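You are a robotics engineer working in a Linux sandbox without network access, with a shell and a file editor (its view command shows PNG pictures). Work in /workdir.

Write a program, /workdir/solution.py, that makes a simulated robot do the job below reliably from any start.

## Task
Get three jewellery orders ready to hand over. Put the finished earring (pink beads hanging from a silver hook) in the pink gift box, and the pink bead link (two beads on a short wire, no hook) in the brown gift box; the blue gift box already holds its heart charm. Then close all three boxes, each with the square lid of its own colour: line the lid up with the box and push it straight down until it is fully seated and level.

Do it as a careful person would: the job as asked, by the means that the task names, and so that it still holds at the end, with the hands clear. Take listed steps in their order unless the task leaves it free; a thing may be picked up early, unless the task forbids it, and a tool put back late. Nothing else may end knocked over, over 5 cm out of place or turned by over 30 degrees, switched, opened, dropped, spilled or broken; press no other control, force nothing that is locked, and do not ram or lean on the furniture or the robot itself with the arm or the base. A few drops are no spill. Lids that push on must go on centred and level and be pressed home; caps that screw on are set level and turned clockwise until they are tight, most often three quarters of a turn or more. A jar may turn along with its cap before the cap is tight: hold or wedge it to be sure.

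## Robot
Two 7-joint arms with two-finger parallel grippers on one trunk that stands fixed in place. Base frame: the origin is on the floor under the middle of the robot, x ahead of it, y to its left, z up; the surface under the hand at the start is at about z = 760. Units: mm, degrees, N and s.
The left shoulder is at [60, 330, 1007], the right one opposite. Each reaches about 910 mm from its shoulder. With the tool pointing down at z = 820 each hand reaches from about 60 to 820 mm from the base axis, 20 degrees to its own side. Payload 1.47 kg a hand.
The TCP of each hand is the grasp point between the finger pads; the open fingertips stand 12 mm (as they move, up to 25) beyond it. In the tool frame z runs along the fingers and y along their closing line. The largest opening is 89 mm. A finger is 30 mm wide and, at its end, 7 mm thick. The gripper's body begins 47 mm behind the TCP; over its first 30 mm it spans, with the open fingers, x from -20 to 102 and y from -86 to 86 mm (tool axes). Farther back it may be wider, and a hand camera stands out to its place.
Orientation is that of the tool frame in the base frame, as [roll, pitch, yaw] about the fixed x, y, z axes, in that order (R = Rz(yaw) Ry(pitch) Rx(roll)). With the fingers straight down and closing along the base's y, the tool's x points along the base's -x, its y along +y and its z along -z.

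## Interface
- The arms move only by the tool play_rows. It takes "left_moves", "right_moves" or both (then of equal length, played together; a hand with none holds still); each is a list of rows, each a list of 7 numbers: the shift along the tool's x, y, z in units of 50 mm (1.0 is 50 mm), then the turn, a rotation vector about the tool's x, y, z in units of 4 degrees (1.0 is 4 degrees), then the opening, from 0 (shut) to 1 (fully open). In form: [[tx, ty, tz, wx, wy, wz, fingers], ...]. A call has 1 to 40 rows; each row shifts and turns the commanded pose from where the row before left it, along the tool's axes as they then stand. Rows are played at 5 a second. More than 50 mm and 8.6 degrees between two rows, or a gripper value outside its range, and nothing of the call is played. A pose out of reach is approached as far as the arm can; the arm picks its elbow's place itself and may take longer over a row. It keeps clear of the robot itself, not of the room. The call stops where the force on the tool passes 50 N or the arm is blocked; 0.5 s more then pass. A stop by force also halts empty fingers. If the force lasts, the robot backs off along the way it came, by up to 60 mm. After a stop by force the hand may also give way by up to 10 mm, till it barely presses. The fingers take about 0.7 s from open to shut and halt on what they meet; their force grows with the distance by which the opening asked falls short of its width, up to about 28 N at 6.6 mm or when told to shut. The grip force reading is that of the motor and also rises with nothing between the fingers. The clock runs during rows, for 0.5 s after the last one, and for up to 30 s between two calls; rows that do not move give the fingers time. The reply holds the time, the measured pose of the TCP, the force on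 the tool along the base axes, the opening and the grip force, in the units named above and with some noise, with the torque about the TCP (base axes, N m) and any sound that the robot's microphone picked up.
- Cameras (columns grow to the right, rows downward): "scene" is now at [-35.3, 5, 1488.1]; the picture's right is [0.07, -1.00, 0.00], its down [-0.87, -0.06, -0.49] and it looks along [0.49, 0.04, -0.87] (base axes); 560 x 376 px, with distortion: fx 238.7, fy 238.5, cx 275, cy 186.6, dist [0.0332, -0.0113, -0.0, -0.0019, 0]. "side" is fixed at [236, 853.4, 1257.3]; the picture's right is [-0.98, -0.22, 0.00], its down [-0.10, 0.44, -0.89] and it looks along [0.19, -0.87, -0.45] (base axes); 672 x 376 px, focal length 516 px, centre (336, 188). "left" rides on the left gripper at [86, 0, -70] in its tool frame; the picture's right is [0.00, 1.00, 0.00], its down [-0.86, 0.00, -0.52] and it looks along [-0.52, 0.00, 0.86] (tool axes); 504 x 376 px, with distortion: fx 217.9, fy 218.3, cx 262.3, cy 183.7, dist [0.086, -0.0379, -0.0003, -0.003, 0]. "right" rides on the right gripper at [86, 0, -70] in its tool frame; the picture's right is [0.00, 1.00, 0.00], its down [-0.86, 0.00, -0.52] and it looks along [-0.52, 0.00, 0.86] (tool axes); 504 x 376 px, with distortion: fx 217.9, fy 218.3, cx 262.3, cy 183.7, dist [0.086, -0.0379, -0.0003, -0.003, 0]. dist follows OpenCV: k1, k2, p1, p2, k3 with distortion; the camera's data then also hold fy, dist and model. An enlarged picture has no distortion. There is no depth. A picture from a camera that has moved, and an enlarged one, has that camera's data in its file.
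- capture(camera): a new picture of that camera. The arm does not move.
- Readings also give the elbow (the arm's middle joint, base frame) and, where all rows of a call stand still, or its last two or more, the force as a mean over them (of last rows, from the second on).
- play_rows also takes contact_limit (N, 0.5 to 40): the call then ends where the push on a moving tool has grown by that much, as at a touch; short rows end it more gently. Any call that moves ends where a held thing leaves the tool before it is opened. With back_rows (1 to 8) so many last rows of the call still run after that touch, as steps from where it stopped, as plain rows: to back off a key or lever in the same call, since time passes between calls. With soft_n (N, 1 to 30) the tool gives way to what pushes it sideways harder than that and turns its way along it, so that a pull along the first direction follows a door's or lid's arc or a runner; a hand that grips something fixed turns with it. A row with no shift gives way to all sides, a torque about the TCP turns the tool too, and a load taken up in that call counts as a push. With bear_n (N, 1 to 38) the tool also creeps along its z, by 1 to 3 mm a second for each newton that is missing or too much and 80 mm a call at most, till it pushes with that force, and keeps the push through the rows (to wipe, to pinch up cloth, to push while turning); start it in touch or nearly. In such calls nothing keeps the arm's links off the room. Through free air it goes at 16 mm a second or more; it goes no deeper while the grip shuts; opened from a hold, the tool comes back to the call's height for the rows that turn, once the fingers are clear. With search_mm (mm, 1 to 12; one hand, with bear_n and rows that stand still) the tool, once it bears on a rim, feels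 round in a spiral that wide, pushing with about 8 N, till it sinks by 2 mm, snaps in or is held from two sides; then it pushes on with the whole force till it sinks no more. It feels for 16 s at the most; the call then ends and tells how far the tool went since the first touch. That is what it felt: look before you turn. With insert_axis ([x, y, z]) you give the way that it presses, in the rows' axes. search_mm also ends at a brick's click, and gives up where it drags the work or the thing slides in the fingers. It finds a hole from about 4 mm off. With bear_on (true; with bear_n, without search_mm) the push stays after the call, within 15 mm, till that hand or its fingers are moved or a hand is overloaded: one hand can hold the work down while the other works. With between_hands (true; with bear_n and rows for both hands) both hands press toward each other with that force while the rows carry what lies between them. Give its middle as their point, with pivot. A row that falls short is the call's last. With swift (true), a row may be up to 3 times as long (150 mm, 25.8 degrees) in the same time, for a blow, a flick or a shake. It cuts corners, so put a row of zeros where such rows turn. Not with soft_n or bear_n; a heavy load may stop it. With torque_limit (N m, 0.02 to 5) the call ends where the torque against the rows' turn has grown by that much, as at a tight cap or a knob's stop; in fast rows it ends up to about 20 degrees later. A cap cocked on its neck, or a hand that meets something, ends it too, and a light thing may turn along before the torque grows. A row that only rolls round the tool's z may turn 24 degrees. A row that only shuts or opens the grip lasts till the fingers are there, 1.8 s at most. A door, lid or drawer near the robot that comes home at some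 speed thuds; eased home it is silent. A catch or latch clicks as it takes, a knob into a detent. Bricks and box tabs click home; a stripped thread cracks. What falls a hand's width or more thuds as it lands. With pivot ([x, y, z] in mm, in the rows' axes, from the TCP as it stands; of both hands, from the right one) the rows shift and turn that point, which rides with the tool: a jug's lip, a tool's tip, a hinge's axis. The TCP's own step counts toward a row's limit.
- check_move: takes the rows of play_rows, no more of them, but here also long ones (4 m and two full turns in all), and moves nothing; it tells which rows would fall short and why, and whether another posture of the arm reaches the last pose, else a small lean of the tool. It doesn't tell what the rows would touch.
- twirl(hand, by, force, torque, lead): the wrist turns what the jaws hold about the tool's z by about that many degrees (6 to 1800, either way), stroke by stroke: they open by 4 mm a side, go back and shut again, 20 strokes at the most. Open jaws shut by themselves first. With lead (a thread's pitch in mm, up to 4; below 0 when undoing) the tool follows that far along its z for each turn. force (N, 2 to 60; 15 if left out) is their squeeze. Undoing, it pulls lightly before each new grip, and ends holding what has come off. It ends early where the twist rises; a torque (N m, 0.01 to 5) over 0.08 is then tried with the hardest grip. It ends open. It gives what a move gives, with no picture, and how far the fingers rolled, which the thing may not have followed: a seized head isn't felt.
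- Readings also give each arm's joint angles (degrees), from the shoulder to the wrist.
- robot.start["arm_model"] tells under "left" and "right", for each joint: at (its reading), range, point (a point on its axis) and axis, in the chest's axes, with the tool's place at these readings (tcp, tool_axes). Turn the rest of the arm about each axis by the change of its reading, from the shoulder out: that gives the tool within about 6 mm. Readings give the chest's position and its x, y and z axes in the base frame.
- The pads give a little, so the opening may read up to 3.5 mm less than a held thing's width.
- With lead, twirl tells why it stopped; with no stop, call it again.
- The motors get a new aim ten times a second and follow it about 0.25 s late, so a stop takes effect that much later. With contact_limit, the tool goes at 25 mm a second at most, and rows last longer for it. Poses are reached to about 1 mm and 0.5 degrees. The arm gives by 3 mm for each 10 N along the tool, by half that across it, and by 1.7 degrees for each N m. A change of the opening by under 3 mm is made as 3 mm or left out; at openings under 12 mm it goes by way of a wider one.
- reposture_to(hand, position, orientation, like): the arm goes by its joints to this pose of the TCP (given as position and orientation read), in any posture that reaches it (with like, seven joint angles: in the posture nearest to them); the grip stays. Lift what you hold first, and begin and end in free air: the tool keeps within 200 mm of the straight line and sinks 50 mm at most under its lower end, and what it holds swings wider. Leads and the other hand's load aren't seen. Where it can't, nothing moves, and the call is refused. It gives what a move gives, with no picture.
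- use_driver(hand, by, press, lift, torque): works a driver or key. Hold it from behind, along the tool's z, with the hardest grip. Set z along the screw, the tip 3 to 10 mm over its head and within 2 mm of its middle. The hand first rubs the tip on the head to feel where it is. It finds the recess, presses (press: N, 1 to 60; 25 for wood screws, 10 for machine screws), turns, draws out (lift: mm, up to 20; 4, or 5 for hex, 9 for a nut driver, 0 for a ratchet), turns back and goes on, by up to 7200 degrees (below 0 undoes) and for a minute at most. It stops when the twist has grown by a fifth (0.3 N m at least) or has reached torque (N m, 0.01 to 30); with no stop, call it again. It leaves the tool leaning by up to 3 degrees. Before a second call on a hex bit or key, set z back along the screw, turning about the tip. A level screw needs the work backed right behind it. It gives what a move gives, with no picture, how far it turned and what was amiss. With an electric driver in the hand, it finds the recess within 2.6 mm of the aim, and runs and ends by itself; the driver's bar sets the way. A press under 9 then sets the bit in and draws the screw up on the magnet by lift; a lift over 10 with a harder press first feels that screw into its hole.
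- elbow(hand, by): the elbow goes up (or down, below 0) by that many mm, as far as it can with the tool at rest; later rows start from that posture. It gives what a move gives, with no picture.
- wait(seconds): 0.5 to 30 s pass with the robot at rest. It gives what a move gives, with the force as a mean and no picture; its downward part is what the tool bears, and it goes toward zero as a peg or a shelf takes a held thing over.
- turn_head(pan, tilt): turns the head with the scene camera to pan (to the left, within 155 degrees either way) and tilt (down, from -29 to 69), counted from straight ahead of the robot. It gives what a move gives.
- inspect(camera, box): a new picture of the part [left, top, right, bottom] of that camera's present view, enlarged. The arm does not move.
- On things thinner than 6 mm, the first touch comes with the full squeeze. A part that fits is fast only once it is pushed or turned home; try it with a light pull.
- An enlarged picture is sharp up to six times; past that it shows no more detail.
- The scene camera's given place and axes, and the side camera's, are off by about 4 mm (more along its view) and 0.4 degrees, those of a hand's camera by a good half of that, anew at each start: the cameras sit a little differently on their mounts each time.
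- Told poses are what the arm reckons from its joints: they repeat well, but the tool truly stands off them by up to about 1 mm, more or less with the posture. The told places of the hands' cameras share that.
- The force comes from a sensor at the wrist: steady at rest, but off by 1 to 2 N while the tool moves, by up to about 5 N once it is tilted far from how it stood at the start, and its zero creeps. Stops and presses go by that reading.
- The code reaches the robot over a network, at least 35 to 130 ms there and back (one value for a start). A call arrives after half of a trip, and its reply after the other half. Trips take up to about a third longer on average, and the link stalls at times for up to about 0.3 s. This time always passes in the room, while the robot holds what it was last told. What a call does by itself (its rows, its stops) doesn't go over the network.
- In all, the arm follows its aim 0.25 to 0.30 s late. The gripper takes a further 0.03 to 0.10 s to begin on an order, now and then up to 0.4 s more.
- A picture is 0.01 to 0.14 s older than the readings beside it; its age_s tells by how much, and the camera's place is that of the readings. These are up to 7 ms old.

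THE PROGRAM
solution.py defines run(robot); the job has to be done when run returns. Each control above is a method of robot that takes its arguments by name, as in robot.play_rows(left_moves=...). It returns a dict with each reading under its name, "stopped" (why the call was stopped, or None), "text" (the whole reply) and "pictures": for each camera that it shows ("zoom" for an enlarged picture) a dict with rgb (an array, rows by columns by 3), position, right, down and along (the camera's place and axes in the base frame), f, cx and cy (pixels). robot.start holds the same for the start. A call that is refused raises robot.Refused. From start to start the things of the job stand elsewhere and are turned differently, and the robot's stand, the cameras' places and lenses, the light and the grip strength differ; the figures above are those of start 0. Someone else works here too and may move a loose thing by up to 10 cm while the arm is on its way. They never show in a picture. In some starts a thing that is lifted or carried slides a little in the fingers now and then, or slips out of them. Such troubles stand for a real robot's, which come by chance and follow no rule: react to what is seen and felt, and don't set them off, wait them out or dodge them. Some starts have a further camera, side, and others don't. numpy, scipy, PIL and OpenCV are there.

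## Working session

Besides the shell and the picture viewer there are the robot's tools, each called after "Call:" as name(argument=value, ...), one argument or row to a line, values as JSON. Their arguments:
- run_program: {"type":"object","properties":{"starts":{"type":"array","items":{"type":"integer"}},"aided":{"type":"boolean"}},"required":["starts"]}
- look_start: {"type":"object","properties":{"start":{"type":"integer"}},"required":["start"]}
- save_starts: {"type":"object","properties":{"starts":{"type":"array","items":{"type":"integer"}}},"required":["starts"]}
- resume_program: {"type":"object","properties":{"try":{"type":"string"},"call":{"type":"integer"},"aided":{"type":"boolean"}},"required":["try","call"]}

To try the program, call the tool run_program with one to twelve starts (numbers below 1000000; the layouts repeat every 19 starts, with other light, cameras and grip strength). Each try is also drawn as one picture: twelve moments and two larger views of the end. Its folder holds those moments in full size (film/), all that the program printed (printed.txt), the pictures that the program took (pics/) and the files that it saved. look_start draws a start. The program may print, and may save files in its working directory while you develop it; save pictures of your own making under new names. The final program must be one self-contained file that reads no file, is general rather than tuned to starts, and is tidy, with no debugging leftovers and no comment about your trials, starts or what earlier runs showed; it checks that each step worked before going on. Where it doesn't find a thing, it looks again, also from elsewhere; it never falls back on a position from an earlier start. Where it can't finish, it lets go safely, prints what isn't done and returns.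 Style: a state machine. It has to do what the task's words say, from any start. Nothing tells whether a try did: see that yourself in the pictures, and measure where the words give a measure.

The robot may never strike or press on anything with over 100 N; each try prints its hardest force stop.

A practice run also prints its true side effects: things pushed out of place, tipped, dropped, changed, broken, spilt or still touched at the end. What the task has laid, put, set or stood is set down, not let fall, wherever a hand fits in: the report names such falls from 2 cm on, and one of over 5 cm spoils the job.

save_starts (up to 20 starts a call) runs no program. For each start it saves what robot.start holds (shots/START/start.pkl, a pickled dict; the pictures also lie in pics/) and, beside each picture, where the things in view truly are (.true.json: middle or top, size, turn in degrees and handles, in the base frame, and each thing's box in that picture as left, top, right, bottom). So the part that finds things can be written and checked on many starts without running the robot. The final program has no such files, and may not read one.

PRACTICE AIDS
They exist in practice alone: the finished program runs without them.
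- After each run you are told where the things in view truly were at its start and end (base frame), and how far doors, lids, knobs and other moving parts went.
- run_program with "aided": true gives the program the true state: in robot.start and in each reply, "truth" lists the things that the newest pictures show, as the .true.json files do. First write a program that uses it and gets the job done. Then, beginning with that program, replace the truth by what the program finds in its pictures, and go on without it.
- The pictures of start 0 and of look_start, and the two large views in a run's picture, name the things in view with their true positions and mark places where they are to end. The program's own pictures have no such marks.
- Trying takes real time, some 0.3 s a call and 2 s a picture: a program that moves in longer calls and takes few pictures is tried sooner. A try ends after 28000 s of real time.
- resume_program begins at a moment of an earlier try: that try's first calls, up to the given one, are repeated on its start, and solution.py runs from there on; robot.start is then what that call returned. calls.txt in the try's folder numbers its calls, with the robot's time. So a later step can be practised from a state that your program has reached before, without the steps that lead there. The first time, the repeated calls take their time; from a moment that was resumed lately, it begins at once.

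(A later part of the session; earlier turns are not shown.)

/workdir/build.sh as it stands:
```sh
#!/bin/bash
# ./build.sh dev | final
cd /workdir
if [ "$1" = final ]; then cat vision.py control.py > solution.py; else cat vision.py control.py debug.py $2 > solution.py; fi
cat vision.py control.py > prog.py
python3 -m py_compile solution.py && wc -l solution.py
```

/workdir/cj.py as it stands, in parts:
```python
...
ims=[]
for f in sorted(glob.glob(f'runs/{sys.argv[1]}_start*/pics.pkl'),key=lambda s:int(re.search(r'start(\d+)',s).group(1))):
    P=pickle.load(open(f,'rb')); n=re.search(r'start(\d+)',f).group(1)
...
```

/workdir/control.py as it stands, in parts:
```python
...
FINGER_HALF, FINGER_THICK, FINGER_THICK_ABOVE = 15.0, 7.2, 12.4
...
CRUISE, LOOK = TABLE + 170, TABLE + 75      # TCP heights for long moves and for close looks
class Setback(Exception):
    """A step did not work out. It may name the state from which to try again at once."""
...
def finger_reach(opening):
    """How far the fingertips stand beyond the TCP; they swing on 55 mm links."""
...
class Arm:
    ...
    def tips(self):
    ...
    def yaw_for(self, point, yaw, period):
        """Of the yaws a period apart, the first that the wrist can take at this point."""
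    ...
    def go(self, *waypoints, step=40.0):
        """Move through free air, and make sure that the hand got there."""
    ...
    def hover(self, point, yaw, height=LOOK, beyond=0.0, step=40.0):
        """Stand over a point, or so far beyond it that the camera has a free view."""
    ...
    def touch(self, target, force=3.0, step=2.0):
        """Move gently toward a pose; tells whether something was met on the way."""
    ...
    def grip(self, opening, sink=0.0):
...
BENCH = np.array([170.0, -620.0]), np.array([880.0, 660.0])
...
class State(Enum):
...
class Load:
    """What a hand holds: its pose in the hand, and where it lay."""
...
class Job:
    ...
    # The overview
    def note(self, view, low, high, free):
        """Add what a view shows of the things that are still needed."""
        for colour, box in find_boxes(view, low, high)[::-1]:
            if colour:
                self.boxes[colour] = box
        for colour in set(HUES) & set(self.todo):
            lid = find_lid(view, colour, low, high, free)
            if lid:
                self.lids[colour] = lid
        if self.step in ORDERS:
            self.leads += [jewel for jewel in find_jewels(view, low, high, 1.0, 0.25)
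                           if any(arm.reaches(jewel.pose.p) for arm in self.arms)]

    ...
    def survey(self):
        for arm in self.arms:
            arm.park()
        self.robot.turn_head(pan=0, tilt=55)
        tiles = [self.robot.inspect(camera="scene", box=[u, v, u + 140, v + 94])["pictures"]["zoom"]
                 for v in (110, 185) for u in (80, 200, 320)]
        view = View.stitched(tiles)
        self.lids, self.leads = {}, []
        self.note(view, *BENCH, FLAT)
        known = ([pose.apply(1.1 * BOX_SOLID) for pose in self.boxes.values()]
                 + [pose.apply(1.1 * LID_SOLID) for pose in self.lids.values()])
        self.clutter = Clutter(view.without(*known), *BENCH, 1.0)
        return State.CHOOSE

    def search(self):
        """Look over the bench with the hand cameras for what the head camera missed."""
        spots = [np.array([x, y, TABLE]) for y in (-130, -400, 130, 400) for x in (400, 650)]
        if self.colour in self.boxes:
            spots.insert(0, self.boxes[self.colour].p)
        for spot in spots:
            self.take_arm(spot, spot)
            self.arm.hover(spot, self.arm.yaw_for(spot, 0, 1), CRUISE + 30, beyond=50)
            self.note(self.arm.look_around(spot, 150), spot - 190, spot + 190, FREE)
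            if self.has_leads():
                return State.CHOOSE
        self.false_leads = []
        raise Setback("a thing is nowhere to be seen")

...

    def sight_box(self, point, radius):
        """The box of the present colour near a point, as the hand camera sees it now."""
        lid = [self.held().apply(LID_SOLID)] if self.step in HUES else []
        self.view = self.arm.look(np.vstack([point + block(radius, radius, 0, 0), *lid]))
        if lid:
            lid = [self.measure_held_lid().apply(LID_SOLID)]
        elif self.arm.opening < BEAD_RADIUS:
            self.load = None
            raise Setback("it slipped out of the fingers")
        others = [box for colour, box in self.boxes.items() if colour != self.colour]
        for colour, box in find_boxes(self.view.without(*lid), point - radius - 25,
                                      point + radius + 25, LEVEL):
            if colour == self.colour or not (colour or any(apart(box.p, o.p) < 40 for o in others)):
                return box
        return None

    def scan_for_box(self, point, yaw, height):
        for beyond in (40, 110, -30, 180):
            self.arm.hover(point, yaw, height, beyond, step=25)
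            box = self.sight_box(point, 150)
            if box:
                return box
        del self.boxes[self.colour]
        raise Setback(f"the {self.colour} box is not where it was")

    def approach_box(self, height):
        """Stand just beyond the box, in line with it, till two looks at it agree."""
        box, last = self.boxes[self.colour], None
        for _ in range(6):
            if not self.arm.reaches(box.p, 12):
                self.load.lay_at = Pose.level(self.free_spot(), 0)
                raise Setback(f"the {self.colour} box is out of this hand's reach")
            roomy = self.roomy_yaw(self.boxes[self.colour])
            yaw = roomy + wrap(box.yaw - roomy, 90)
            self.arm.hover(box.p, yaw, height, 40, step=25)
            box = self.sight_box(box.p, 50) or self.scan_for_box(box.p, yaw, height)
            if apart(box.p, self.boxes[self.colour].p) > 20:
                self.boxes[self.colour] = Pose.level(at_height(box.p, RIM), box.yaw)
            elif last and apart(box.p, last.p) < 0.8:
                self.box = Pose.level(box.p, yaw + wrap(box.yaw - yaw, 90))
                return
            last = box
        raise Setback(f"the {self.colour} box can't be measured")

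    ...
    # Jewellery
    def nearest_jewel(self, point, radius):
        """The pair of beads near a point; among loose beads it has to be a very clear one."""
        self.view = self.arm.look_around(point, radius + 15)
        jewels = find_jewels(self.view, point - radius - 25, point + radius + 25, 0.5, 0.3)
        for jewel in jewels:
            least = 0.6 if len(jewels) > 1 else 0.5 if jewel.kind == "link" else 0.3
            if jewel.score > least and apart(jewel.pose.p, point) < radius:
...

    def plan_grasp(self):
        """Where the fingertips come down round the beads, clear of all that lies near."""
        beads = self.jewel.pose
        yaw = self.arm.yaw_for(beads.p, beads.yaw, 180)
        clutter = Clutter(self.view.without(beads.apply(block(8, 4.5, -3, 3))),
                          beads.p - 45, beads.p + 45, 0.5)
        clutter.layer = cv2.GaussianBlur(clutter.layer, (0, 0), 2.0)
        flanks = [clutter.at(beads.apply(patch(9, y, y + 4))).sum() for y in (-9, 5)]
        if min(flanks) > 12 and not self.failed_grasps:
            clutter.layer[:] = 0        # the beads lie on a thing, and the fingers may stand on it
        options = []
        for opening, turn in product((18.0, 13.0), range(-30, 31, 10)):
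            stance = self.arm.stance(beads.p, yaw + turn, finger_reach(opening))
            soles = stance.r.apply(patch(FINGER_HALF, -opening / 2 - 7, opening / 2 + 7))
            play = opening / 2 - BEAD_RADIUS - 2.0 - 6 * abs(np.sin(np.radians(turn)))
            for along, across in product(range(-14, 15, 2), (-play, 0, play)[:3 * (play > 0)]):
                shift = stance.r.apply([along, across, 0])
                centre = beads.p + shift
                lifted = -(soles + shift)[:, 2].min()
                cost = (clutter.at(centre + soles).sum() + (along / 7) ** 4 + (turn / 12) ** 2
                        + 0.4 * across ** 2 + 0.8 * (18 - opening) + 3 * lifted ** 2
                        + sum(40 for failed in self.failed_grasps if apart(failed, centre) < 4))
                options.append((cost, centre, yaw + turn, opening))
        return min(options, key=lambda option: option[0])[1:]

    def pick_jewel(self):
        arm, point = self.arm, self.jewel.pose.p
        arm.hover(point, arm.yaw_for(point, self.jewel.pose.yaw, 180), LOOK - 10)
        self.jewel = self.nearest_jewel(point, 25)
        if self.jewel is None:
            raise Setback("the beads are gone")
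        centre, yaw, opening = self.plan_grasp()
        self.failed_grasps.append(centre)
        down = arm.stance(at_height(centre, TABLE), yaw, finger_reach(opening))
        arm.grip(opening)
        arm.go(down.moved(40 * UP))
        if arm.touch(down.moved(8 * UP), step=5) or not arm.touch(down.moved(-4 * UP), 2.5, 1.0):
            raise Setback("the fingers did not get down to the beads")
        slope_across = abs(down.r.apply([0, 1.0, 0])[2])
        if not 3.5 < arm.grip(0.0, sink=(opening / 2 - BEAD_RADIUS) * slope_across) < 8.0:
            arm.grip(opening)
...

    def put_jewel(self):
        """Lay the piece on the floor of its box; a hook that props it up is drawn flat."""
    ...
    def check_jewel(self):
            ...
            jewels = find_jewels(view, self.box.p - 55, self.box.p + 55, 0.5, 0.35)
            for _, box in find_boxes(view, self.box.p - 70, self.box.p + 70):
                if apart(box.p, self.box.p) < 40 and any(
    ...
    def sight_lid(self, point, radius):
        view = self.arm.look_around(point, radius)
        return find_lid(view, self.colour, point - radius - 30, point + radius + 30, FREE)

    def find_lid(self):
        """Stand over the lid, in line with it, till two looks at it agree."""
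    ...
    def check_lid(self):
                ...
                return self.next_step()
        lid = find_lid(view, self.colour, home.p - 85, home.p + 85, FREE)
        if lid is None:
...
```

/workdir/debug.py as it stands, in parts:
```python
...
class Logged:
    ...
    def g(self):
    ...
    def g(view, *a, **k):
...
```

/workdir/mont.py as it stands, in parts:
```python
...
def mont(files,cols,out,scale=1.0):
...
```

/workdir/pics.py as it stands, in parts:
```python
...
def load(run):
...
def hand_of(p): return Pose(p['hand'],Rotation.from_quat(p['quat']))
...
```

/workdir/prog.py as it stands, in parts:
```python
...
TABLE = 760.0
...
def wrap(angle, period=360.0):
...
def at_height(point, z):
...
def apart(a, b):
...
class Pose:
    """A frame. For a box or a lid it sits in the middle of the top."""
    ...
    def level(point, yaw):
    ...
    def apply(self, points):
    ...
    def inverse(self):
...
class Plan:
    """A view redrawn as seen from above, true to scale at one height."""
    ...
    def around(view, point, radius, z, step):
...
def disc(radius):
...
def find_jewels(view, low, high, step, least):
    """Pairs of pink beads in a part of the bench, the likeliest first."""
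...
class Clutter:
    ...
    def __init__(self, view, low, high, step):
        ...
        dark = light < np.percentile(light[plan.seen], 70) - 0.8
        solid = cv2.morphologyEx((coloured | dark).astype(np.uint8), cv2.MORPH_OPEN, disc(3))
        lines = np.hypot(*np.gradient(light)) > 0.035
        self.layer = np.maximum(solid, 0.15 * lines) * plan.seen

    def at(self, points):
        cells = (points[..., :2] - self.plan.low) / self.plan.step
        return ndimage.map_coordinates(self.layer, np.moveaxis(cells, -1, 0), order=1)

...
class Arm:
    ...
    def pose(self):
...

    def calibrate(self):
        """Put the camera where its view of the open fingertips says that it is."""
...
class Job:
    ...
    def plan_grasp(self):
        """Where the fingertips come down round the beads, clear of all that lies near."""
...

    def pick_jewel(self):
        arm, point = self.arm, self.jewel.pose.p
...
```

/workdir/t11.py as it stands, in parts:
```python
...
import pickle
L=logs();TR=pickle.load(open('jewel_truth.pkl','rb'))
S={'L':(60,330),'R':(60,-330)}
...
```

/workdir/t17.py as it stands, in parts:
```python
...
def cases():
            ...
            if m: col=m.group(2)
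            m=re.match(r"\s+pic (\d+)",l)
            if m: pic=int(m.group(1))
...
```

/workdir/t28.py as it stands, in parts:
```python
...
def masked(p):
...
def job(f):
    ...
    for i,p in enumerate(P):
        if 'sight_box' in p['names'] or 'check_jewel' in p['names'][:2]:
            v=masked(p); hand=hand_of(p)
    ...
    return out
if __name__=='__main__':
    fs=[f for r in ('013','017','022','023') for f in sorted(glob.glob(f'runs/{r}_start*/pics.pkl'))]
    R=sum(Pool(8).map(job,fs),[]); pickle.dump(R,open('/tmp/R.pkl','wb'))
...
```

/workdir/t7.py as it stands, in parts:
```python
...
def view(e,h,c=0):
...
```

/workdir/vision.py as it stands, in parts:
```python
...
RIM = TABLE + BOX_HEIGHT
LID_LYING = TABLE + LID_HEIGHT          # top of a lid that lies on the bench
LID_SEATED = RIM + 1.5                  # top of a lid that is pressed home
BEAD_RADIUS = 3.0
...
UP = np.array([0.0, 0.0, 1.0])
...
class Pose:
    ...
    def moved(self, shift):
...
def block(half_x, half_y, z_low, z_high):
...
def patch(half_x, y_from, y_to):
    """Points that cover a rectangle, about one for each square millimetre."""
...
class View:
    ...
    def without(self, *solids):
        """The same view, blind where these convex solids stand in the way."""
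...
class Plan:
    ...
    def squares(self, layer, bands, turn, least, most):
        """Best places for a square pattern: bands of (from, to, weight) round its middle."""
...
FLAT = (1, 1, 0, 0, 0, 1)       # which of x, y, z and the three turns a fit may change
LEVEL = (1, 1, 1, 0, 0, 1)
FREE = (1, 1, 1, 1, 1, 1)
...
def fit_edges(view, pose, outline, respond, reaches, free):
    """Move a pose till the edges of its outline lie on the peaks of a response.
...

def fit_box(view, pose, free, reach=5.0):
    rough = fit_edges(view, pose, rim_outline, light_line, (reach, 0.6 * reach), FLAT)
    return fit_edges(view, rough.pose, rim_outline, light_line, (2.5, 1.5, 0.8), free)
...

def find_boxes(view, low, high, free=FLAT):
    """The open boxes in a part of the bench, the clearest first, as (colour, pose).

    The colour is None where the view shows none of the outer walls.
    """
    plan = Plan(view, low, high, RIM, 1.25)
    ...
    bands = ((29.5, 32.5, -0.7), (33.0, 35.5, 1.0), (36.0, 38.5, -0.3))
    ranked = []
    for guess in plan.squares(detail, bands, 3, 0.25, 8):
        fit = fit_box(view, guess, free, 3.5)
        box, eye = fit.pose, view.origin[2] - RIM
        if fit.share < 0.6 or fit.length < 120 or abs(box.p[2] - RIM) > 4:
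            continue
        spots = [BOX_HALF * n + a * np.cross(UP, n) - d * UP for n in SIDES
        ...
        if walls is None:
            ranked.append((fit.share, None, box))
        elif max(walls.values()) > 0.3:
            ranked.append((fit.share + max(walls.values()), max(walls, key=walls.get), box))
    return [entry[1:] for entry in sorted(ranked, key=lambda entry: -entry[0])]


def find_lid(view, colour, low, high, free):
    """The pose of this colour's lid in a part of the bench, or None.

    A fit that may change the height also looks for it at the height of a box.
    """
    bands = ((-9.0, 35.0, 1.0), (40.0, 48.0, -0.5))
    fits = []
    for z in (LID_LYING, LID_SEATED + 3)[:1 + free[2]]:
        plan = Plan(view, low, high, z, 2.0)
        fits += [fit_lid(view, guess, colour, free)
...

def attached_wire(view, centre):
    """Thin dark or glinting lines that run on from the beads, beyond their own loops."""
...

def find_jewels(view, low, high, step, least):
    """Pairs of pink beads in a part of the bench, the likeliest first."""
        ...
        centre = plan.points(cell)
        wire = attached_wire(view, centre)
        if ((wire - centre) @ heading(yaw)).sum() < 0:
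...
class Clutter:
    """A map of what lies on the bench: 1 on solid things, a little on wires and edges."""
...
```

View /workdir/view/a.png

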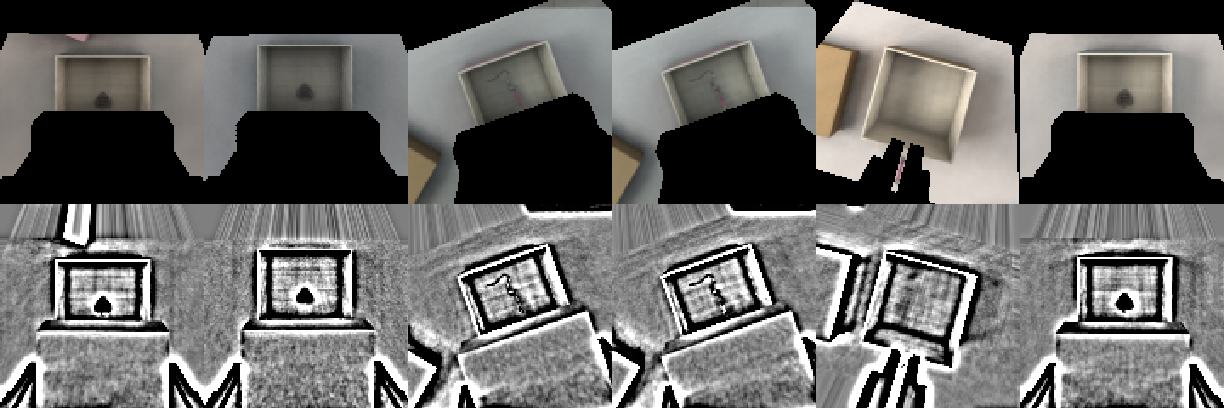

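```bash
cd /workdir; python3 - <<'EOF'
s=open('vision.py').read()
def rep(a,b):
    global s
    assert s.count(a)==1,(s.count(a),a)
    s=s.replace(a,b)
rep('''def find_boxes(view, low, high, free=FLAT):
    """The open boxes in a part of the bench, the clearest first, as (colour, pose).

    The colour is None where the view shows none of the outer walls.
    """''','''def find_boxes(view, low, high, close, expected=()):
    """The open boxes in a part of the bench, the clearest first, as (colour, pose).

    The colour is None where the view shows none of the outer walls. A close
    view also tells the height, and has to match better.
    """''')
rep('''    ranked = []
    for guess in plan.squares(detail, bands, 3, 0.25, 8):
        fit = fit_box(view, guess, free, 3.5)
        box, eye = fit.pose, view.origin[2] - RIM
        if fit.share < 0.6 or fit.length < 120 or abs(box.p[2] - RIM) > 4:
''','''    free, least = (LEVEL, 0.8) if close else (FLAT, 0.6)
    ranked = []
    for guess in (*expected, *plan.squares(detail, bands, 3, 0.25, 8)):
        fit = fit_box(view, guess, free)
        box, eye = fit.pose, view.origin[2] - RIM
        if fit.share < least or fit.length < 110 or abs(box.p[2] - RIM) > 4:
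''')
rep("ranked.append((fit.share, None, box))","ranked.append((fit.share + 0.25, None, box))")
rep("            ranked.append((fit.share + max(walls.values()), max(walls, key=walls.get), box))\n",
    "            colour = max(walls, key=walls.get)\n            ranked.append((fit.share + 0.3 * walls[colour], colour, box))\n")
rep('''def fit_box(view, pose, free, reach=5.0):
    rough = fit_edges(view, pose, rim_outline, light_line, (reach, 0.6 * reach), FLAT)''','''def fit_box(view, pose, free):
    rough = fit_edges(view, pose, rim_outline, light_line, (3.5, 2.1), FLAT)''')
rep('''def find_lid(view, colour, low, high, free):
    """The pose of this colour's lid in a part of the bench, or None.

    A fit that may change the height also looks for it at the height of a box.
    """
    bands = ((-9.0, 35.0, 1.0), (40.0, 48.0, -0.5))
    fits = []
    for z in (LID_LYING, LID_SEATED + 3)[:1 + free[2]]:
''','''def find_lid(view, colour, low, high, close):
    """The pose of this colour's lid in a part of the bench, or None.

    A close view also tells height and tilt, and finds a lid that lies on a box.
    """
    bands = ((-9.0, 35.0, 1.0), (40.0, 48.0, -0.5))
    free, heights = (FREE, (LID_LYING, LID_SEATED + 3)) if close else (FLAT, (LID_LYING,))
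    fits = []
    for z in heights:
''')
open('vision.py','w').write(s)
s=open('control.py').read()
rep("def note(self, view, low, high, free):","def note(self, view, low, high, close):")
rep("find_boxes(view, low, high)[::-1]","find_boxes(view, low, high, close)[::-1]")
rep("find_lid(view, colour, low, high, free)","find_lid(view, colour, low, high, close)")
rep("self.note(view, *BENCH, FLAT)","self.note(view, *BENCH, close=False)")
rep("spot - 190, spot + 190, FREE)","spot - 190, spot + 190, close=True)")
rep('''    def sight_box(self, point, radius):
        """The box of the present colour near a point, as the hand camera sees it now."""
        lid =''','''    def sight_box(self, expected, radius):
        """The box of the present colour near its last place, as the hand camera sees it now."""
        point = expected.p
        lid =''')
rep("point + radius + 25, LEVEL):","point + radius + 25, True, [expected]):")
rep('''    def scan_for_box(self, point, yaw, height):
        for beyond in (40, 110, -30, 180):
            self.arm.hover(point, yaw, height, beyond, step=25)
            box = self.sight_box(point, 150)''','''    def scan_for_box(self, expected, yaw, height):
        for beyond in (40, 110, -30, 180):
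            self.arm.hover(expected.p, yaw, height, beyond, step=25)
            box = self.sight_box(expected, 150)''')
rep("box = self.sight_box(box.p, 50) or self.scan_for_box(box.p, yaw, height)","box = self.sight_box(box, 50) or self.scan_for_box(box, yaw, height)")
rep("find_boxes(view, self.box.p - 70, self.box.p + 70):","find_boxes(view, self.box.p - 70, self.box.p + 70, True, [self.box]):")
rep("point + radius + 30, FREE)","point + radius + 30, close=True)")
rep("home.p + 85, FREE)","home.p + 85, close=True)")
open('control.py','w').write(s)
EOF
./build.sh dev; cat t_survey.py | head -50; grep -h "TOUCH\|the force on the tool changed" /dev/null; python3 - <<'EOF'
import glob,re
rows=[]
for r in ('013','017','022','023'):
  for f in sorted(glob.glob(f'/workdir/runs/{r}_start*/log.txt')):
    L=open(f).read().split('\n')
    for i,l in enumerate(L):
        if "'contact_limit': 2.5" in l:
            z=float(re.search(r'pos=\[\S+ \S+ (\S+)\]',l).group(1)); rp=re.search(r'rpy=\[(\S+), (\S+),',l).groups()
            op=re.search(r'op=(\S+)/',L[i+1]); g=[x for x in L[i-6:i] if 'grasp' in x]
            rows.append((z,f.split('/')[3],op and op.group(1),rp,g and g[0].strip()[6:]))
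rows.sort()
import numpy as np
print(np.percentile([r[0] for r in rows],[0,10,50,75]))
for r in rows[-24:]: print(r)
print([r for r in rows if r[1].endswith(('start1','start39'))])
EOF
```

```text
1386 solution.py
from data import *
from vision import *
import time,sys
D=logs()
for s,L in D.items():
    t0=time.time()
    V=View.stitched([e['pic'] for e in L if e['tag']=='tile'])
    if s==6: cv2.imwrite('view/wide.png',V.rgb[:,:,::-1])
    T=[t for e in L if e['tag'] in('tile','scene') for t in e['truth']]
    def err(p,name):
        t=min([t for t in T if t['name']==name],key=lambda t:apart(t['centre'],p.p))
        return '%3.0f,%3.0f,%4.1f'%(p.p[0]-t['centre'][0],p.p[1]-t['centre'][1],wrap(p.yaw-t['yaw'],90))
    lo,hi=(170,-620),(880,660)
    B=find_boxes(V,lo,hi)
    o='%2d '%s
    for c in HUES:
        o+=' B%s '%c[:2]+((err(B[c],'gift box')+' %.2f %.2f'%(fit_box(V,B[c],FLAT).share,wall_colours(V,B[c])[c])) if c in B else 'NONE')
    for c in HUES:
        f=find_lid(V,c,lo,hi)
        o+=' L%s '%c[:2]+((err(f.pose,'gift box lid')+' %.2f'%f.share) if f else 'NONE')
    print(o,'%.1fs'%(time.time()-t0))
[782.2 784.9 785.3 785.6]
(785.6, '017_start3', '5.6', ('0.1', '0.0'), '[-6. -0.  0.] turn 0 opening 18.0')
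(785.6, '017_start6', '5.7', ('0.0', '0.0'), '[-4.  0.  0.] turn 0 opening 18.0')
(785.6, '022_start15', '5.9', ('0.1', '0.1'), '[0. 0. 0.] turn 0 opening 18.0')
(785.6, '022_start3', '5.6', ('0.3', '0.2'), '[-6.  0.  0.] turn 0 opening 18.0')
(785.6, '023_start30', '6.1', ('0.0', '0.0'), '[0. 0. 0.] turn 0 opening 18.0')
(785.7, '013_start15', '5.9', ('0.0', '0.3'), '[ 4. -0.  0.] turn 0 opening 18.0')
(785.7, '017_start11', '6.5', ('-0.1', '0.1'), '[-6.  0.  0.] turn 0 opening 18.0')
(785.9, '013_start1', '5.6', ('0.3', '0.0'), '[-6.  0.  0.] turn 0 opening 18.0')
(785.9, '022_start15', '5.2', ('0.3', '0.1'), '[11.3  4.1  0. ] turn 20 opening 18.0')
(785.9, '023_start39', '5.6', ('0.0', '0.0'), '[-6.  0.  0.] turn 0 opening 18.0')
(786.0, '013_start12', '6.1', ('0.1', '0.3'), '[0. 0. 0.] turn 0 opening 18.0')
(786.1, '022_start18', '5.6', ('-0.1', '0.1'), '[-6.  0.  0.] turn 0 opening 18.0')
(786.5, '013_start2', '5.6', ('6.1', '0.9'), '[4. 0. 0.] turn 0 opening 18.0')
(786.7, '022_start2', '5.6', ('6.1', '0.6'), '[4. 0. 0.] turn 0 opening 18.0')
(787.1, '013_start1', '5.2', ('-0.3', '0.1'), '[-2. -0.  0.] turn 0 opening 18.0')
(787.8, '023_start26', '5.6', ('0.2', '-0.2'), '[0. 0. 0.] turn 0 opening 18.0')
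(788.0, '023_start20', '0.0', ('0.2', '0.1'), '[-2.  -0.3  0. ] turn 10 opening 18.0')
(788.3, '017_start7', '0.0', ('-0.1', '-0.1'), '[14.  0.  0.] turn 0 opening 13.0')
(789.2, '022_start7', '5.7', ('-0.1', '0.4'), '[0. 0. 0.] turn 0 opening 18.0')
(789.2, '023_start20', '0.0', ('0.0', '-0.3'), '[-6.  0.  0.] turn 0 opening 18.0')
(789.3, '023_start45', '5.6', ('0.0', '0.1'), '[0. 0. 0.] turn 0 opening 18.0')
(789.4, '017_start7', '0.0', ('0.0', '-0.1'), '[11.6 -7.9  0. ] turn -30 opening 18.0')
(789.5, '023_start20', '1.9', ('-0.1', '0.0'), '[4. 0. 0.] turn 0 opening 18.0')
(789.6, '023_start20', '0.0', ('-0.3', '0.0'), '[-2. -0.  0.] turn 0 opening 18.0')
[(784.5, '023_start39', '5.9', ('-0.1', '0.0'), '[-2. -0.  0.] turn 0 opening 18.0'), (785.4, '013_start1', '6.0', ('0.1', '0.1'), '[-7.9  1.4  0. ] turn -10 opening 18.0'), (785.9, '013_start1', '5.6', ('0.3', '0.0'), '[-6.  0.  0.] turn 0 opening 18.0'), (785.9, '023_start39', '5.6', ('0.0', '0.0'), '[-6.  0.  0.] turn 0 opening 18.0'), (787.1, '013_start1', '5.2', ('-0.3', '0.1'), '[-2. -0.  0.] turn 0 opening 18.0')]
```

```bash
cd /workdir; python3 - <<'EOF'
s=open('vision.py').read()
a=s.index("        solid = cv2.morphologyEx((coloured | dark)"); b=s.index("    def at(self, points):")
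s=s[:a]+'''        solid = cv2.morphologyEx((coloured | dark).astype(np.uint8), cv2.MORPH_OPEN, disc(3))
        lines = (np.hypot(*np.gradient(light)) > 0.035).astype(np.uint8)
        lumps = cv2.morphologyEx(cv2.morphologyEx(lines, cv2.MORPH_CLOSE, disc(1)),
                                 cv2.MORPH_OPEN, disc(4))
        self.layer = np.maximum(solid | lumps, 0.15 * lines) * plan.seen

'''+s[b:]
open('vision.py','w').write(s)
EOF
./build.sh dev; cat > t30.py <<'EOF'
import glob,re,sys
from t28 import *
import prog
class R: pass
def plan_for(p,jp=None):
    v=masked(p); hand=hand_of(p); c=at_height(hand.p,763)
    js=[j for j in find_jewels(v,c-50,c+50,0.5,0.3) if apart(j.pose.p,c)<25]
    if not js: return None
    job=object.__new__(Job); arm=object.__new__(Arm); arm.side=1 if p['arm']=='left' else -1; arm.shoulder=np.array([60.,330*arm.side,1007])
    job.arm=arm; job.view=v; job.jewel=js[0]; job.failed_grasps=[]
    keep=[]; old=prog.Clutter
    class C(old):
        def __init__(s,*a): old.__init__(s,*a); keep.append(s)
    prog.Clutter=C; r=job.plan_grasp(); prog.Clutter=old
    centre,yaw,op=r[:3]; cl=keep[0]
    im=cl.plan.rgb[...,::-1].copy(); im[...,2]=np.clip(im[...,2]+150*cl.layer,0,255); im=cv2.resize(im.astype(np.uint8),None,fx=2,fy=2)
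    for sgn in (1,-1):
        q=Pose.level(centre,yaw).apply(np.array([[-15,op/2,0],[15,op/2,0],[15,op/2+7,0],[-15,op/2+7,0]])*[1,sgn,1])
        cv2.polylines(im,[np.round(((q[:,:2]-cl.plan.low)/0.5*2)[:,::-1]).astype(np.int32)],True,(0,255,0),1)
    d=js[0].pose.inverse().apply(centre).round(1)
    return im[60:300,60:300].copy(),(js[0].kind,d[0],d[1],round(wrap(yaw-js[0].pose.yaw,180)),op)
if __name__=='__main__':
    seen={}; ims=[]
    for f in [f for r in sys.argv[1].split(',') for f in sorted(glob.glob(f'runs/{r}_start*/pics.pkl'))]:
        n=int(re.search(r'start(\d+)',f).group(1)); P=pickle.load(open(f,'rb')); done=set()
        for p in P:
            if 'pick_jewel' in p['names'] and 'calibrate' not in p['names']:
                r=plan_for(p)
                if not r or r[1][0] in done: continue
                done.add(r[1][0]); seen.setdefault((n%19,r[1][0]),[]).append((n,r))
    for k in sorted(seen):
        plain=all(abs(r[1][1])<=8 and r[1][3]==0 and r[1][4]==18 and abs(r[1][2])<0.5 for n,r in seen[k])
        if not plain:
            print(k,[(n,*map(float,r[1][1:])) for n,r in seen[k]])
            for n,r in seen[k][:(4 if k[0]==1 else 1)]:
                cv2.putText(r[0],str(n),(5,20),0,.6,(255,0,0),2); ims.append(r[0])
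    print(len(seen),'cases; plain alongs',sorted(set((k[1],float(r[1][1])) for k in seen for n,r in seen[k] if r[1][3]==0)))
    mont(ims,6,'view/a.png',0.9)
EOF
python3 t30.py 023,022,017,013
```

```text
1388 solution.py
(0, 'earring') [(38, -8.0, -0.0, 0.0, 18.0), (0, -7.9, -1.4, 10.0, 18.0)]
(1, 'earring') [(20, -9.8, -1.7, 10.0, 18.0)]
(1, 'link') [(20, -7.5, 2.7, -20.0, 18.0), (39, -7.9, -1.4, 10.0, 18.0), (1, -7.9, -1.4, 10.0, 18.0)]
(2, 'earring') [(2, -7.9, -1.4, 10.0, 18.0), (2, -7.9, -1.4, 10.0, 18.0)]
(4, 'earring') [(23, -9.8, -1.7, 10.0, 18.0), (4, -9.8, -1.7, 10.0, 18.0)]
(6, 'earring') [(6, -8.0, 0.0, 0.0, 18.0), (6, -7.9, -1.4, 10.0, 18.0)]
(8, 'earring') [(27, -7.9, -1.4, 10.0, 18.0), (8, -7.9, -1.4, 10.0, 18.0)]
(11, 'earring') [(30, -9.8, -1.7, 10.0, 18.0), (11, -7.9, -1.4, 10.0, 18.0)]
(14, 'earring') [(14, -7.9, -1.4, 10.0, 18.0)]
(15, 'earring') [(15, -11.6, 7.9, -30.0, 18.0), (15, -11.6, 7.9, -30.0, 18.0)]
(16, 'earring') [(35, -9.8, 1.7, -10.0, 18.0), (16, -9.8, 1.7, -10.0, 18.0)]
38 cases; plain alongs [('earring', -8.0), ('earring', 0.0), ('link', -6.0), ('link', -4.0), ('link', 0.0), ('link', 4.0), ('link', 6.0)]
```

View /workdir/view/a.png

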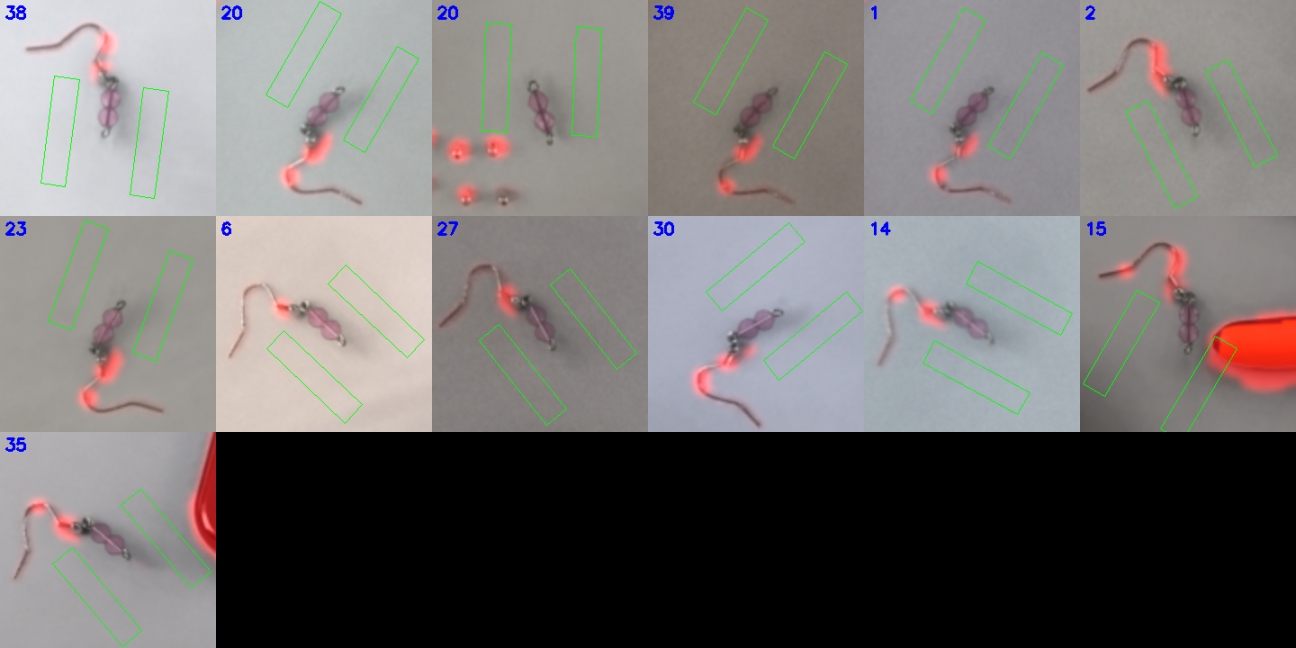

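```bash
cd /workdir; cat > t31.py <<'EOF'
import glob,re,sys
from t28 import *
T=pickle.load(open('jewel_truth.pkl','rb'))
def job(f):
    n=int(re.search(r'start(\d+)',f).group(1)); P=pickle.load(open(f,'rb')); out=[]
    L=open(f.replace('pics.pkl','log.txt')).read().split('\n'); step=None; steps={}
    for l in L:
        m=re.match(r"== \w+ \['(\w+)'",l)
        if m: step=m.group(1)
        m=re.match(r"\s+pic (\d+)",l)
        if m: steps[int(m.group(1))]=step
    for i,p in enumerate(P):
        nm=p['names']
        if 'calibrate' in nm or not ('nearest_jewel' in nm or 'check_jewel' in nm): continue
        v=masked(p); hand=hand_of(p); chk='check_jewel' in nm
        c=at_height(hand.apply([-60*chk,0,0]),763)
        js=[j for j in find_jewels(v,c-55,c+55,0.5,0.3) if apart(j.pose.p,c)<35]
        if not js: continue
        j=js[0]
        if chk: kind=steps[i]
        else:
            d=[apart(j.pose.p,t) for t in T[n%19]]
            if min(d)>25: continue
            kind=('earring','link')[int(np.argmin(d))]
        out.append(dict(run=f.split('/')[1],i=i,kind=kind,where='check' if chk else 'pick' if 'pick_jewel' in nm else 'find',p=p,centre=j.pose.p,yaw=j.pose.yaw,n=len(j.wire),score=j.score))
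    return out
if __name__=='__main__':
    print(T[1])
    fs=[f for r in ('013','017','022','023') for f in sorted(glob.glob(f'runs/{r}_start*/pics.pkl'))]
    R=sum(Pool(2).map(job,fs),[]); pickle.dump(R,open('jewel_views.pkl','wb'))
    for kind in ('earring','link'):
        for w in ('find','pick','check'):
            S=sorted([(r['n'],r['run'][:3]+r['run'][9:],r['i']) for r in R if r['kind']==kind and r['where']==w],reverse=kind=='link')
            print(kind,w,len(S),S[:7])
EOF
python3 t31.py
```

```text
([768.0, -173.0, 761.0], [592.0, 236.0, 763.0])multiprocessing.pool.RemoteTraceback: 
"""
Traceback (most recent call last):
  File "/workdir/t31.py", line 22, in job
    d=[apart(j.pose.p,t) for t in T[n%19]]
                                  ~^^^^^^
KeyError: 0
"""

The above exception was the direct cause of the following exception:

Traceback (most recent call last):
  File "/workdir/t31.py", line 30, in <module>
    R=sum(Pool(2).map(job,fs),[]); pickle.dump(R,open('jewel_views.pkl','wb'))
          ~~~~~~~~~~~^^^^^^^^
KeyError: 0
```

```bash
cd /workdir; sed -i "s/^T=pickle.load(open('jewel_truth.pkl','rb'))/T=pickle.load(open('jewel_truth.pkl','rb')); T={k%19:v for k,v in T.items()}; T.setdefault(0,([529,-296,763],[557,374,763]))/" t31.py; python3 -c "
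import pickle; T=pickle.load(open('jewel_truth.pkl','rb')); print(sorted(T))"; python3 t31.py 2>&1 | tail -8
```

```text
[1, 2, 3, 4, 5, 6, 7, 8, 9, 10, 11, 12, 13, 14, 15, 16, 17, 18, 19]
([768.0, -173.0, 761.0], [592.0, 236.0, 763.0])
earring find 45 [(14, '0131', 5), (143, '0173', 1), (154, '0173', 5), (184, '02214', 1), (197, '0226', 1), (212, '0223', 1), (213, '0176', 1)]
earring pick 44 [(11, '0131', 7), (20, '02339', 4), (166, '0173', 6), (215, '0226', 2), (218, '0176', 2), (239, '01316', 2), (242, '02214', 3)]
earring check 41 [(52, '02327', 5), (61, '02217', 10), (65, '02324', 6), (69, '02338', 5), (70, '02332', 7), (73, '02323', 6), (88, '0177', 10)]
link find 55 [(71, '02320', 13), (0, '02345', 7), (0, '02345', 1), (0, '02339', 8), (0, '02339', 1), (0, '02338', 7), (0, '02335', 7)]
link pick 44 [(75, '02320', 14), (0, '02345', 8), (0, '02339', 9), (0, '02338', 8), (0, '02335', 9), (0, '02332', 13), (0, '02330', 8)]
link check 40 [(0, '02345', 11), (0, '02339', 12), (0, '02338', 11), (0, '02335', 12), (0, '02332', 17), (0, '02332', 16), (0, '02330', 11)]
```

```bash
cd /workdir; cat > t32.py <<'EOF'
from t28 import *
R=pickle.load(open('jewel_views.pkl','rb'))
def wire(view, centre, bright, grow, thr):
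    plan = Plan.around(view, centre, 40, TABLE + 1.5, 0.5)
    light = cv2.GaussianBlur(plan.light, (0, 0), 0.7)
    dark = cv2.morphologyEx(light, cv2.MORPH_BLACKHAT, disc(4))
    if bright: dark=np.maximum(dark,bright*cv2.morphologyEx(light, cv2.MORPH_TOPHAT, disc(2)))
    points = plan.points(np.moveaxis(np.indices(dark.shape), 0, -1))
    out = np.linalg.norm(points[..., :2] - centre[:2], axis=2)
    thin = plan.seen & (dark > max(thr, 3.5 * np.median(dark)))
    labels, _ = ndimage.label(cv2.dilate(thin.astype(np.uint8), disc(grow)) | (out < 7))
    return (thin & (labels == labels[80, 80]) & (out > 12.5)),plan,thin
for r in R: r['v']=masked(r['p'])
for cfg in ((0,2,.09),(1,2,.09),(0,3,.09),(1,3,.09),(0,2,.07),(0,3,.07),(0,4,.09)):
    n=[wire(r['v'],r['centre'],*cfg)[0].sum() for r in R]
    print(cfg,'earring',*[sorted(int(a) for a,r in zip(n,R) if r['kind']=='earring' and (r['where']=='check')==c)[:4] for c in (0,1)],'link',*[sorted(int(a) for a,r in zip(n,R) if r['kind']=='link' and (r['where']=='check')==c)[-6:] for c in (0,1)])
ims=[]
for r in R:
    if r['kind']=='earring' and r['n']<55:
        w,plan,thin=wire(r['v'],r['centre'],0,2,.09); a=plan.rgb[...,::-1].astype(np.uint8); b=a.copy(); b[thin]=(0,0,255); ims.append(cv2.resize(np.vstack([a,b]),None,fx=1.5,fy=1.5))
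mont(ims,5,'view/a.png',1)
EOF
python3 t32.py
```

```text
(0, 2, 0.09) earring [11, 14, 20, 143] [52, 61, 65, 69] link [0, 0, 0, 0, 71, 75] [0, 0, 0, 0, 0, 0]
(1, 2, 0.09) earring [11, 20, 143, 158] [52, 69, 83, 88] link [0, 0, 0, 0, 78, 82] [0, 0, 0, 0, 0, 0]
(0, 3, 0.09) earring [143, 154, 166, 184] [52, 70, 72, 88] link [0, 0, 0, 205, 239, 307] [0, 0, 0, 0, 0, 0]
(1, 3, 0.09) earring [143, 158, 168, 184] [52, 72, 88, 95] link [0, 0, 0, 219, 257, 330] [0, 0, 0, 0, 0, 0]
(0, 2, 0.07) earring [238, 243, 244, 253] [71, 90, 102, 109] link [0, 0, 0, 246, 277, 366] [0, 0, 0, 0, 0, 0]
(0, 3, 0.07) earring [238, 243, 244, 253] [71, 102, 116, 136] link [0, 0, 0, 246, 277, 366] [0, 0, 0, 0, 0, 0]
(0, 4, 0.09) earring [143, 154, 166, 184] [52, 88, 95, 110] link [0, 0, 0, 205, 239, 307] [0, 0, 0, 0, 0, 0]
```

View /workdir/view/a.png

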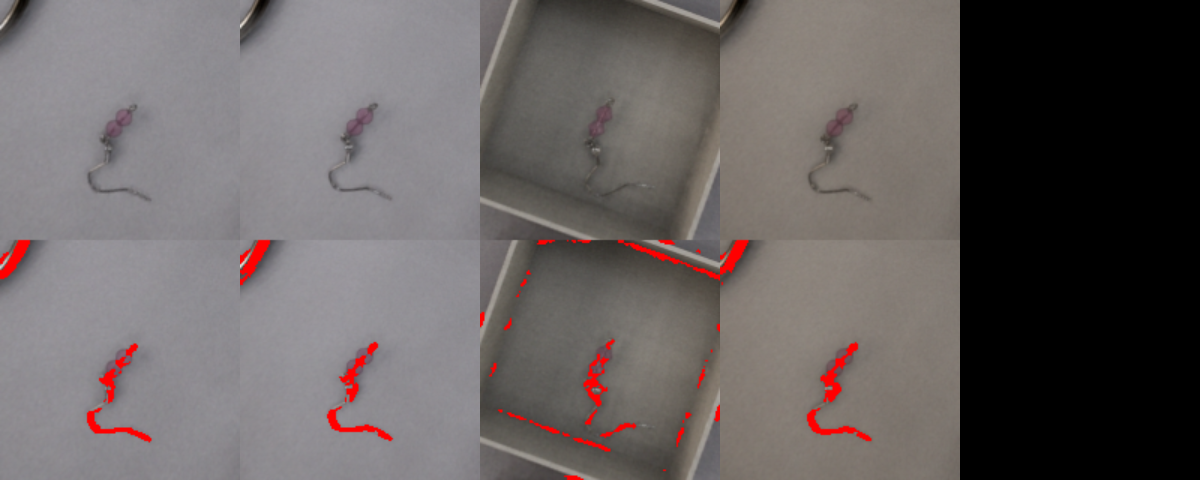

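```bash
cd /workdir; python3 - <<'EOF'
s=open('vision.py').read()
def rep(a,b):
    global s
    assert s.count(a)==1,(s.count(a),a)
    s=s.replace(a,b)
a=s.index("def attached_wire"); b=s.index("def find_jewels")
s=s[:a]+'''def attached_wire(view, beads):
    """Thin dark lines that run on from the beads, beyond their own loops."""
    plan = Plan.around(view, beads.p, 40, TABLE + 1.5, 0.5)
    light = cv2.GaussianBlur(plan.light, (0, 0), 0.7)
    dark = cv2.morphologyEx(light, cv2.MORPH_BLACKHAT, disc(4))
    thin = plan.seen & (dark > max(0.08, 3.5 * np.median(dark)))
    points = plan.points(np.moveaxis(np.indices(dark.shape), 0, -1))
    along, across, _ = np.moveaxis((points - beads.p) @ beads.r.as_matrix(), -1, 0)
    core = (np.abs(along) < 8) & (np.abs(across) < 2.5)
    labels, _ = ndimage.label(cv2.dilate(thin.astype(np.uint8), disc(3)) | core)
    return points[thin & (labels == labels[core][0]) & (np.hypot(along, across) > 12.5)]


'''+s[b:]
rep("wire = attached_wire(view, centre)","wire = attached_wire(view, Pose.level(centre, yaw))")
rep('''        lines = (np.hypot(*np.gradient(light)) > 0.035).astype(np.uint8)
''','''        lines = ((np.hypot(*np.gradient(light)) > 0.035) & plan.seen).astype(np.uint8)
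''')
rep("self.layer = np.maximum(solid | lumps, 0.15 * lines) * plan.seen","self.layer = np.maximum(solid * plan.seen | lumps, 0.15 * lines)")
open('vision.py','w').write(s)
s=open('control.py').read()
a=s.index("    def plan_grasp(self):"); b=s.index("    def put_jewel(self):")
s=s[:a]+'''    def plan_grasp(self):
        """Where the fingertips come down round the beads, clear of all that lies near.

        Gives their middle, the hand's yaw, the opening, and how high they may be met.
        """
        beads = self.jewel.pose
        yaw = self.arm.yaw_for(beads.p, beads.yaw, 180)
        stem = 6.0 * (self.step == "earring")
        own = beads.apply(block(8 + stem, 4.5, -3, 3) + [stem, 0, 0])
        clutter = Clutter(self.view.without(own), beads.p - 45, beads.p + 45, 0.5)
        clutter.layer = cv2.GaussianBlur(clutter.layer, (0, 0), 2.0)
        flanks = [clutter.at(beads.apply(patch(9, y, y + 4))).sum() for y in (-9, 5)]
        on_top = min(flanks) > 12 and len(self.failed_grasps) % 2 == 0
        if on_top:                      # the beads lie on a thing, and the fingers may stand on it
            clutter.layer[:] = 0
        leeway = 6.0 if on_top or len(self.failed_grasps) > 2 else 2.2
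        options = []
        for opening, turn in product((18.0, 13.0), range(-30, 31, 10)):
            stance = self.arm.stance(beads.p, yaw + turn, finger_reach(opening))
            soles = stance.r.apply(patch(FINGER_HALF, -opening / 2 - 7, opening / 2 + 7))
            play = opening / 2 - BEAD_RADIUS - 2.0 - 6 * abs(np.sin(np.radians(turn)))
            for along, across in product(range(-14, 15, 2), (-play, 0, play)[:3 * (play > 0)]):
                shift = stance.r.apply([along, across, 0])
                centre = beads.p + shift
                lifted = -(soles + shift)[:, 2].min()
                cost = (clutter.at(centre + soles).sum() + (along / 7) ** 4 + (turn / 12) ** 2
                        + 0.4 * across ** 2 + 0.8 * (18 - opening) + 3 * lifted ** 2
                        + sum(40 for failed in self.failed_grasps if apart(failed, centre) < 4))
                options.append((cost, centre, yaw + turn, opening, leeway - soles[:, 2].min()))
        return min(options, key=lambda option: option[0])[1:]

    def pick_jewel(self):
        arm, point = self.arm, self.jewel.pose.p
        arm.hover(point, arm.yaw_for(point, self.jewel.pose.yaw, 180), LOOK - 10)
        self.jewel = self.nearest_jewel(point, 25)
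        if self.jewel is None:
            raise Setback("the beads are gone")
        centre, yaw, opening, leeway = self.plan_grasp()
        self.failed_grasps.append(centre)
        down = arm.stance(at_height(centre, TABLE), yaw, finger_reach(opening))
        arm.grip(opening)
        arm.go(down.moved(40 * UP))
        met = arm.touch(down.moved(8 * UP), step=5) or arm.touch(down.moved(-4 * UP), 2.5, 1.0)
        if not met or arm.tips[2] > TABLE + leeway:
            raise Setback("the fingers did not get down to the beads")
        slope_across = abs(down.r.apply([0, 1.0, 0])[2])
        if not 3.5 < arm.grip(0.0, sink=(opening / 2 - BEAD_RADIUS) * slope_across) < 8.0:
            arm.grip(opening)
            raise Setback("the fingers did not close on the beads")
        self.failed_grasps.pop()
        self.load = Load(arm.pose.inverse() * self.jewel.pose, self.jewel.pose)
        self.leads = [lead for lead in self.leads if apart(lead.pose.p, point) > 30]
        arm.go(arm.pose.moved(20 * UP), step=6)
        return State.PUT_JEWEL

'''+s[b:]
open('control.py','w').write(s)
EOF
./build.sh dev; sed -i 's/job.arm=arm; /job.todo=[js[0].kind]; job.arm=arm; /' t30.py; python3 t30.py 023,022,017,013; python3 t31.py | tail -6 | cut -c1-150
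```

```text
1396 solution.py
(1, 'link') [(20, -7.5, 2.7, -20.0, 18.0), (39, -0.5, 2.9, 10.0, 18.0), (1, -0.5, 2.9, 10.0, 18.0)]
(15, 'earring') [(15, 13.9, 2.0, 10.0, 13.0), (15, 8.7, 5.0, 30.0, 18.0)]
(16, 'earring') [(35, -5.9, 1.0, -10.0, 18.0), (16, -5.9, 1.0, -10.0, 18.0)]
38 cases; plain alongs [('earring', -8.0), ('earring', -6.0), ('earring', -4.0), ('earring', 0.0), ('link', -6.0), ('link', -4.0), ('link', 0.0), ('link', 4.0), ('link', 6.0)]
earring find 45 [(174, '0173', 5), (209, '0226', 1), (216, '02214', 1), (217, '0173', 1), (234, '0223', 1), (235, '01316', 1), (237, '0176', 1)]
earring pick 44 [(236, '0226', 2), (238, '0131', 7), (239, '0176', 2), (252, '02339', 4), (254, '01316', 2), (267, '02214', 3), (268, '01713', 2)]
earring check 41 [(61, '02327', 5), (79, '02332', 7), (94, '0177', 10), (102, '01713', 5), (119, '0134', 5), (122, '01312', 5), (131, '02320', 5)]
link find 55 [(228, '02320', 13), (0, '02345', 7), (0, '02345', 1), (0, '02339', 8), (0, '02339', 1), (0, '02338', 7), (0, '02335', 7)]
link pick 44 [(255, '02320', 14), (0, '02345', 8), (0, '02339', 9), (0, '02338', 8), (0, '02335', 9), (0, '02332', 13), (0, '02330', 8)]
link check 40 [(0, '02345', 11), (0, '02339', 12), (0, '02338', 11), (0, '02335', 12), (0, '02332', 17), (0, '02332', 16), (0, '02330', 11)]
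```

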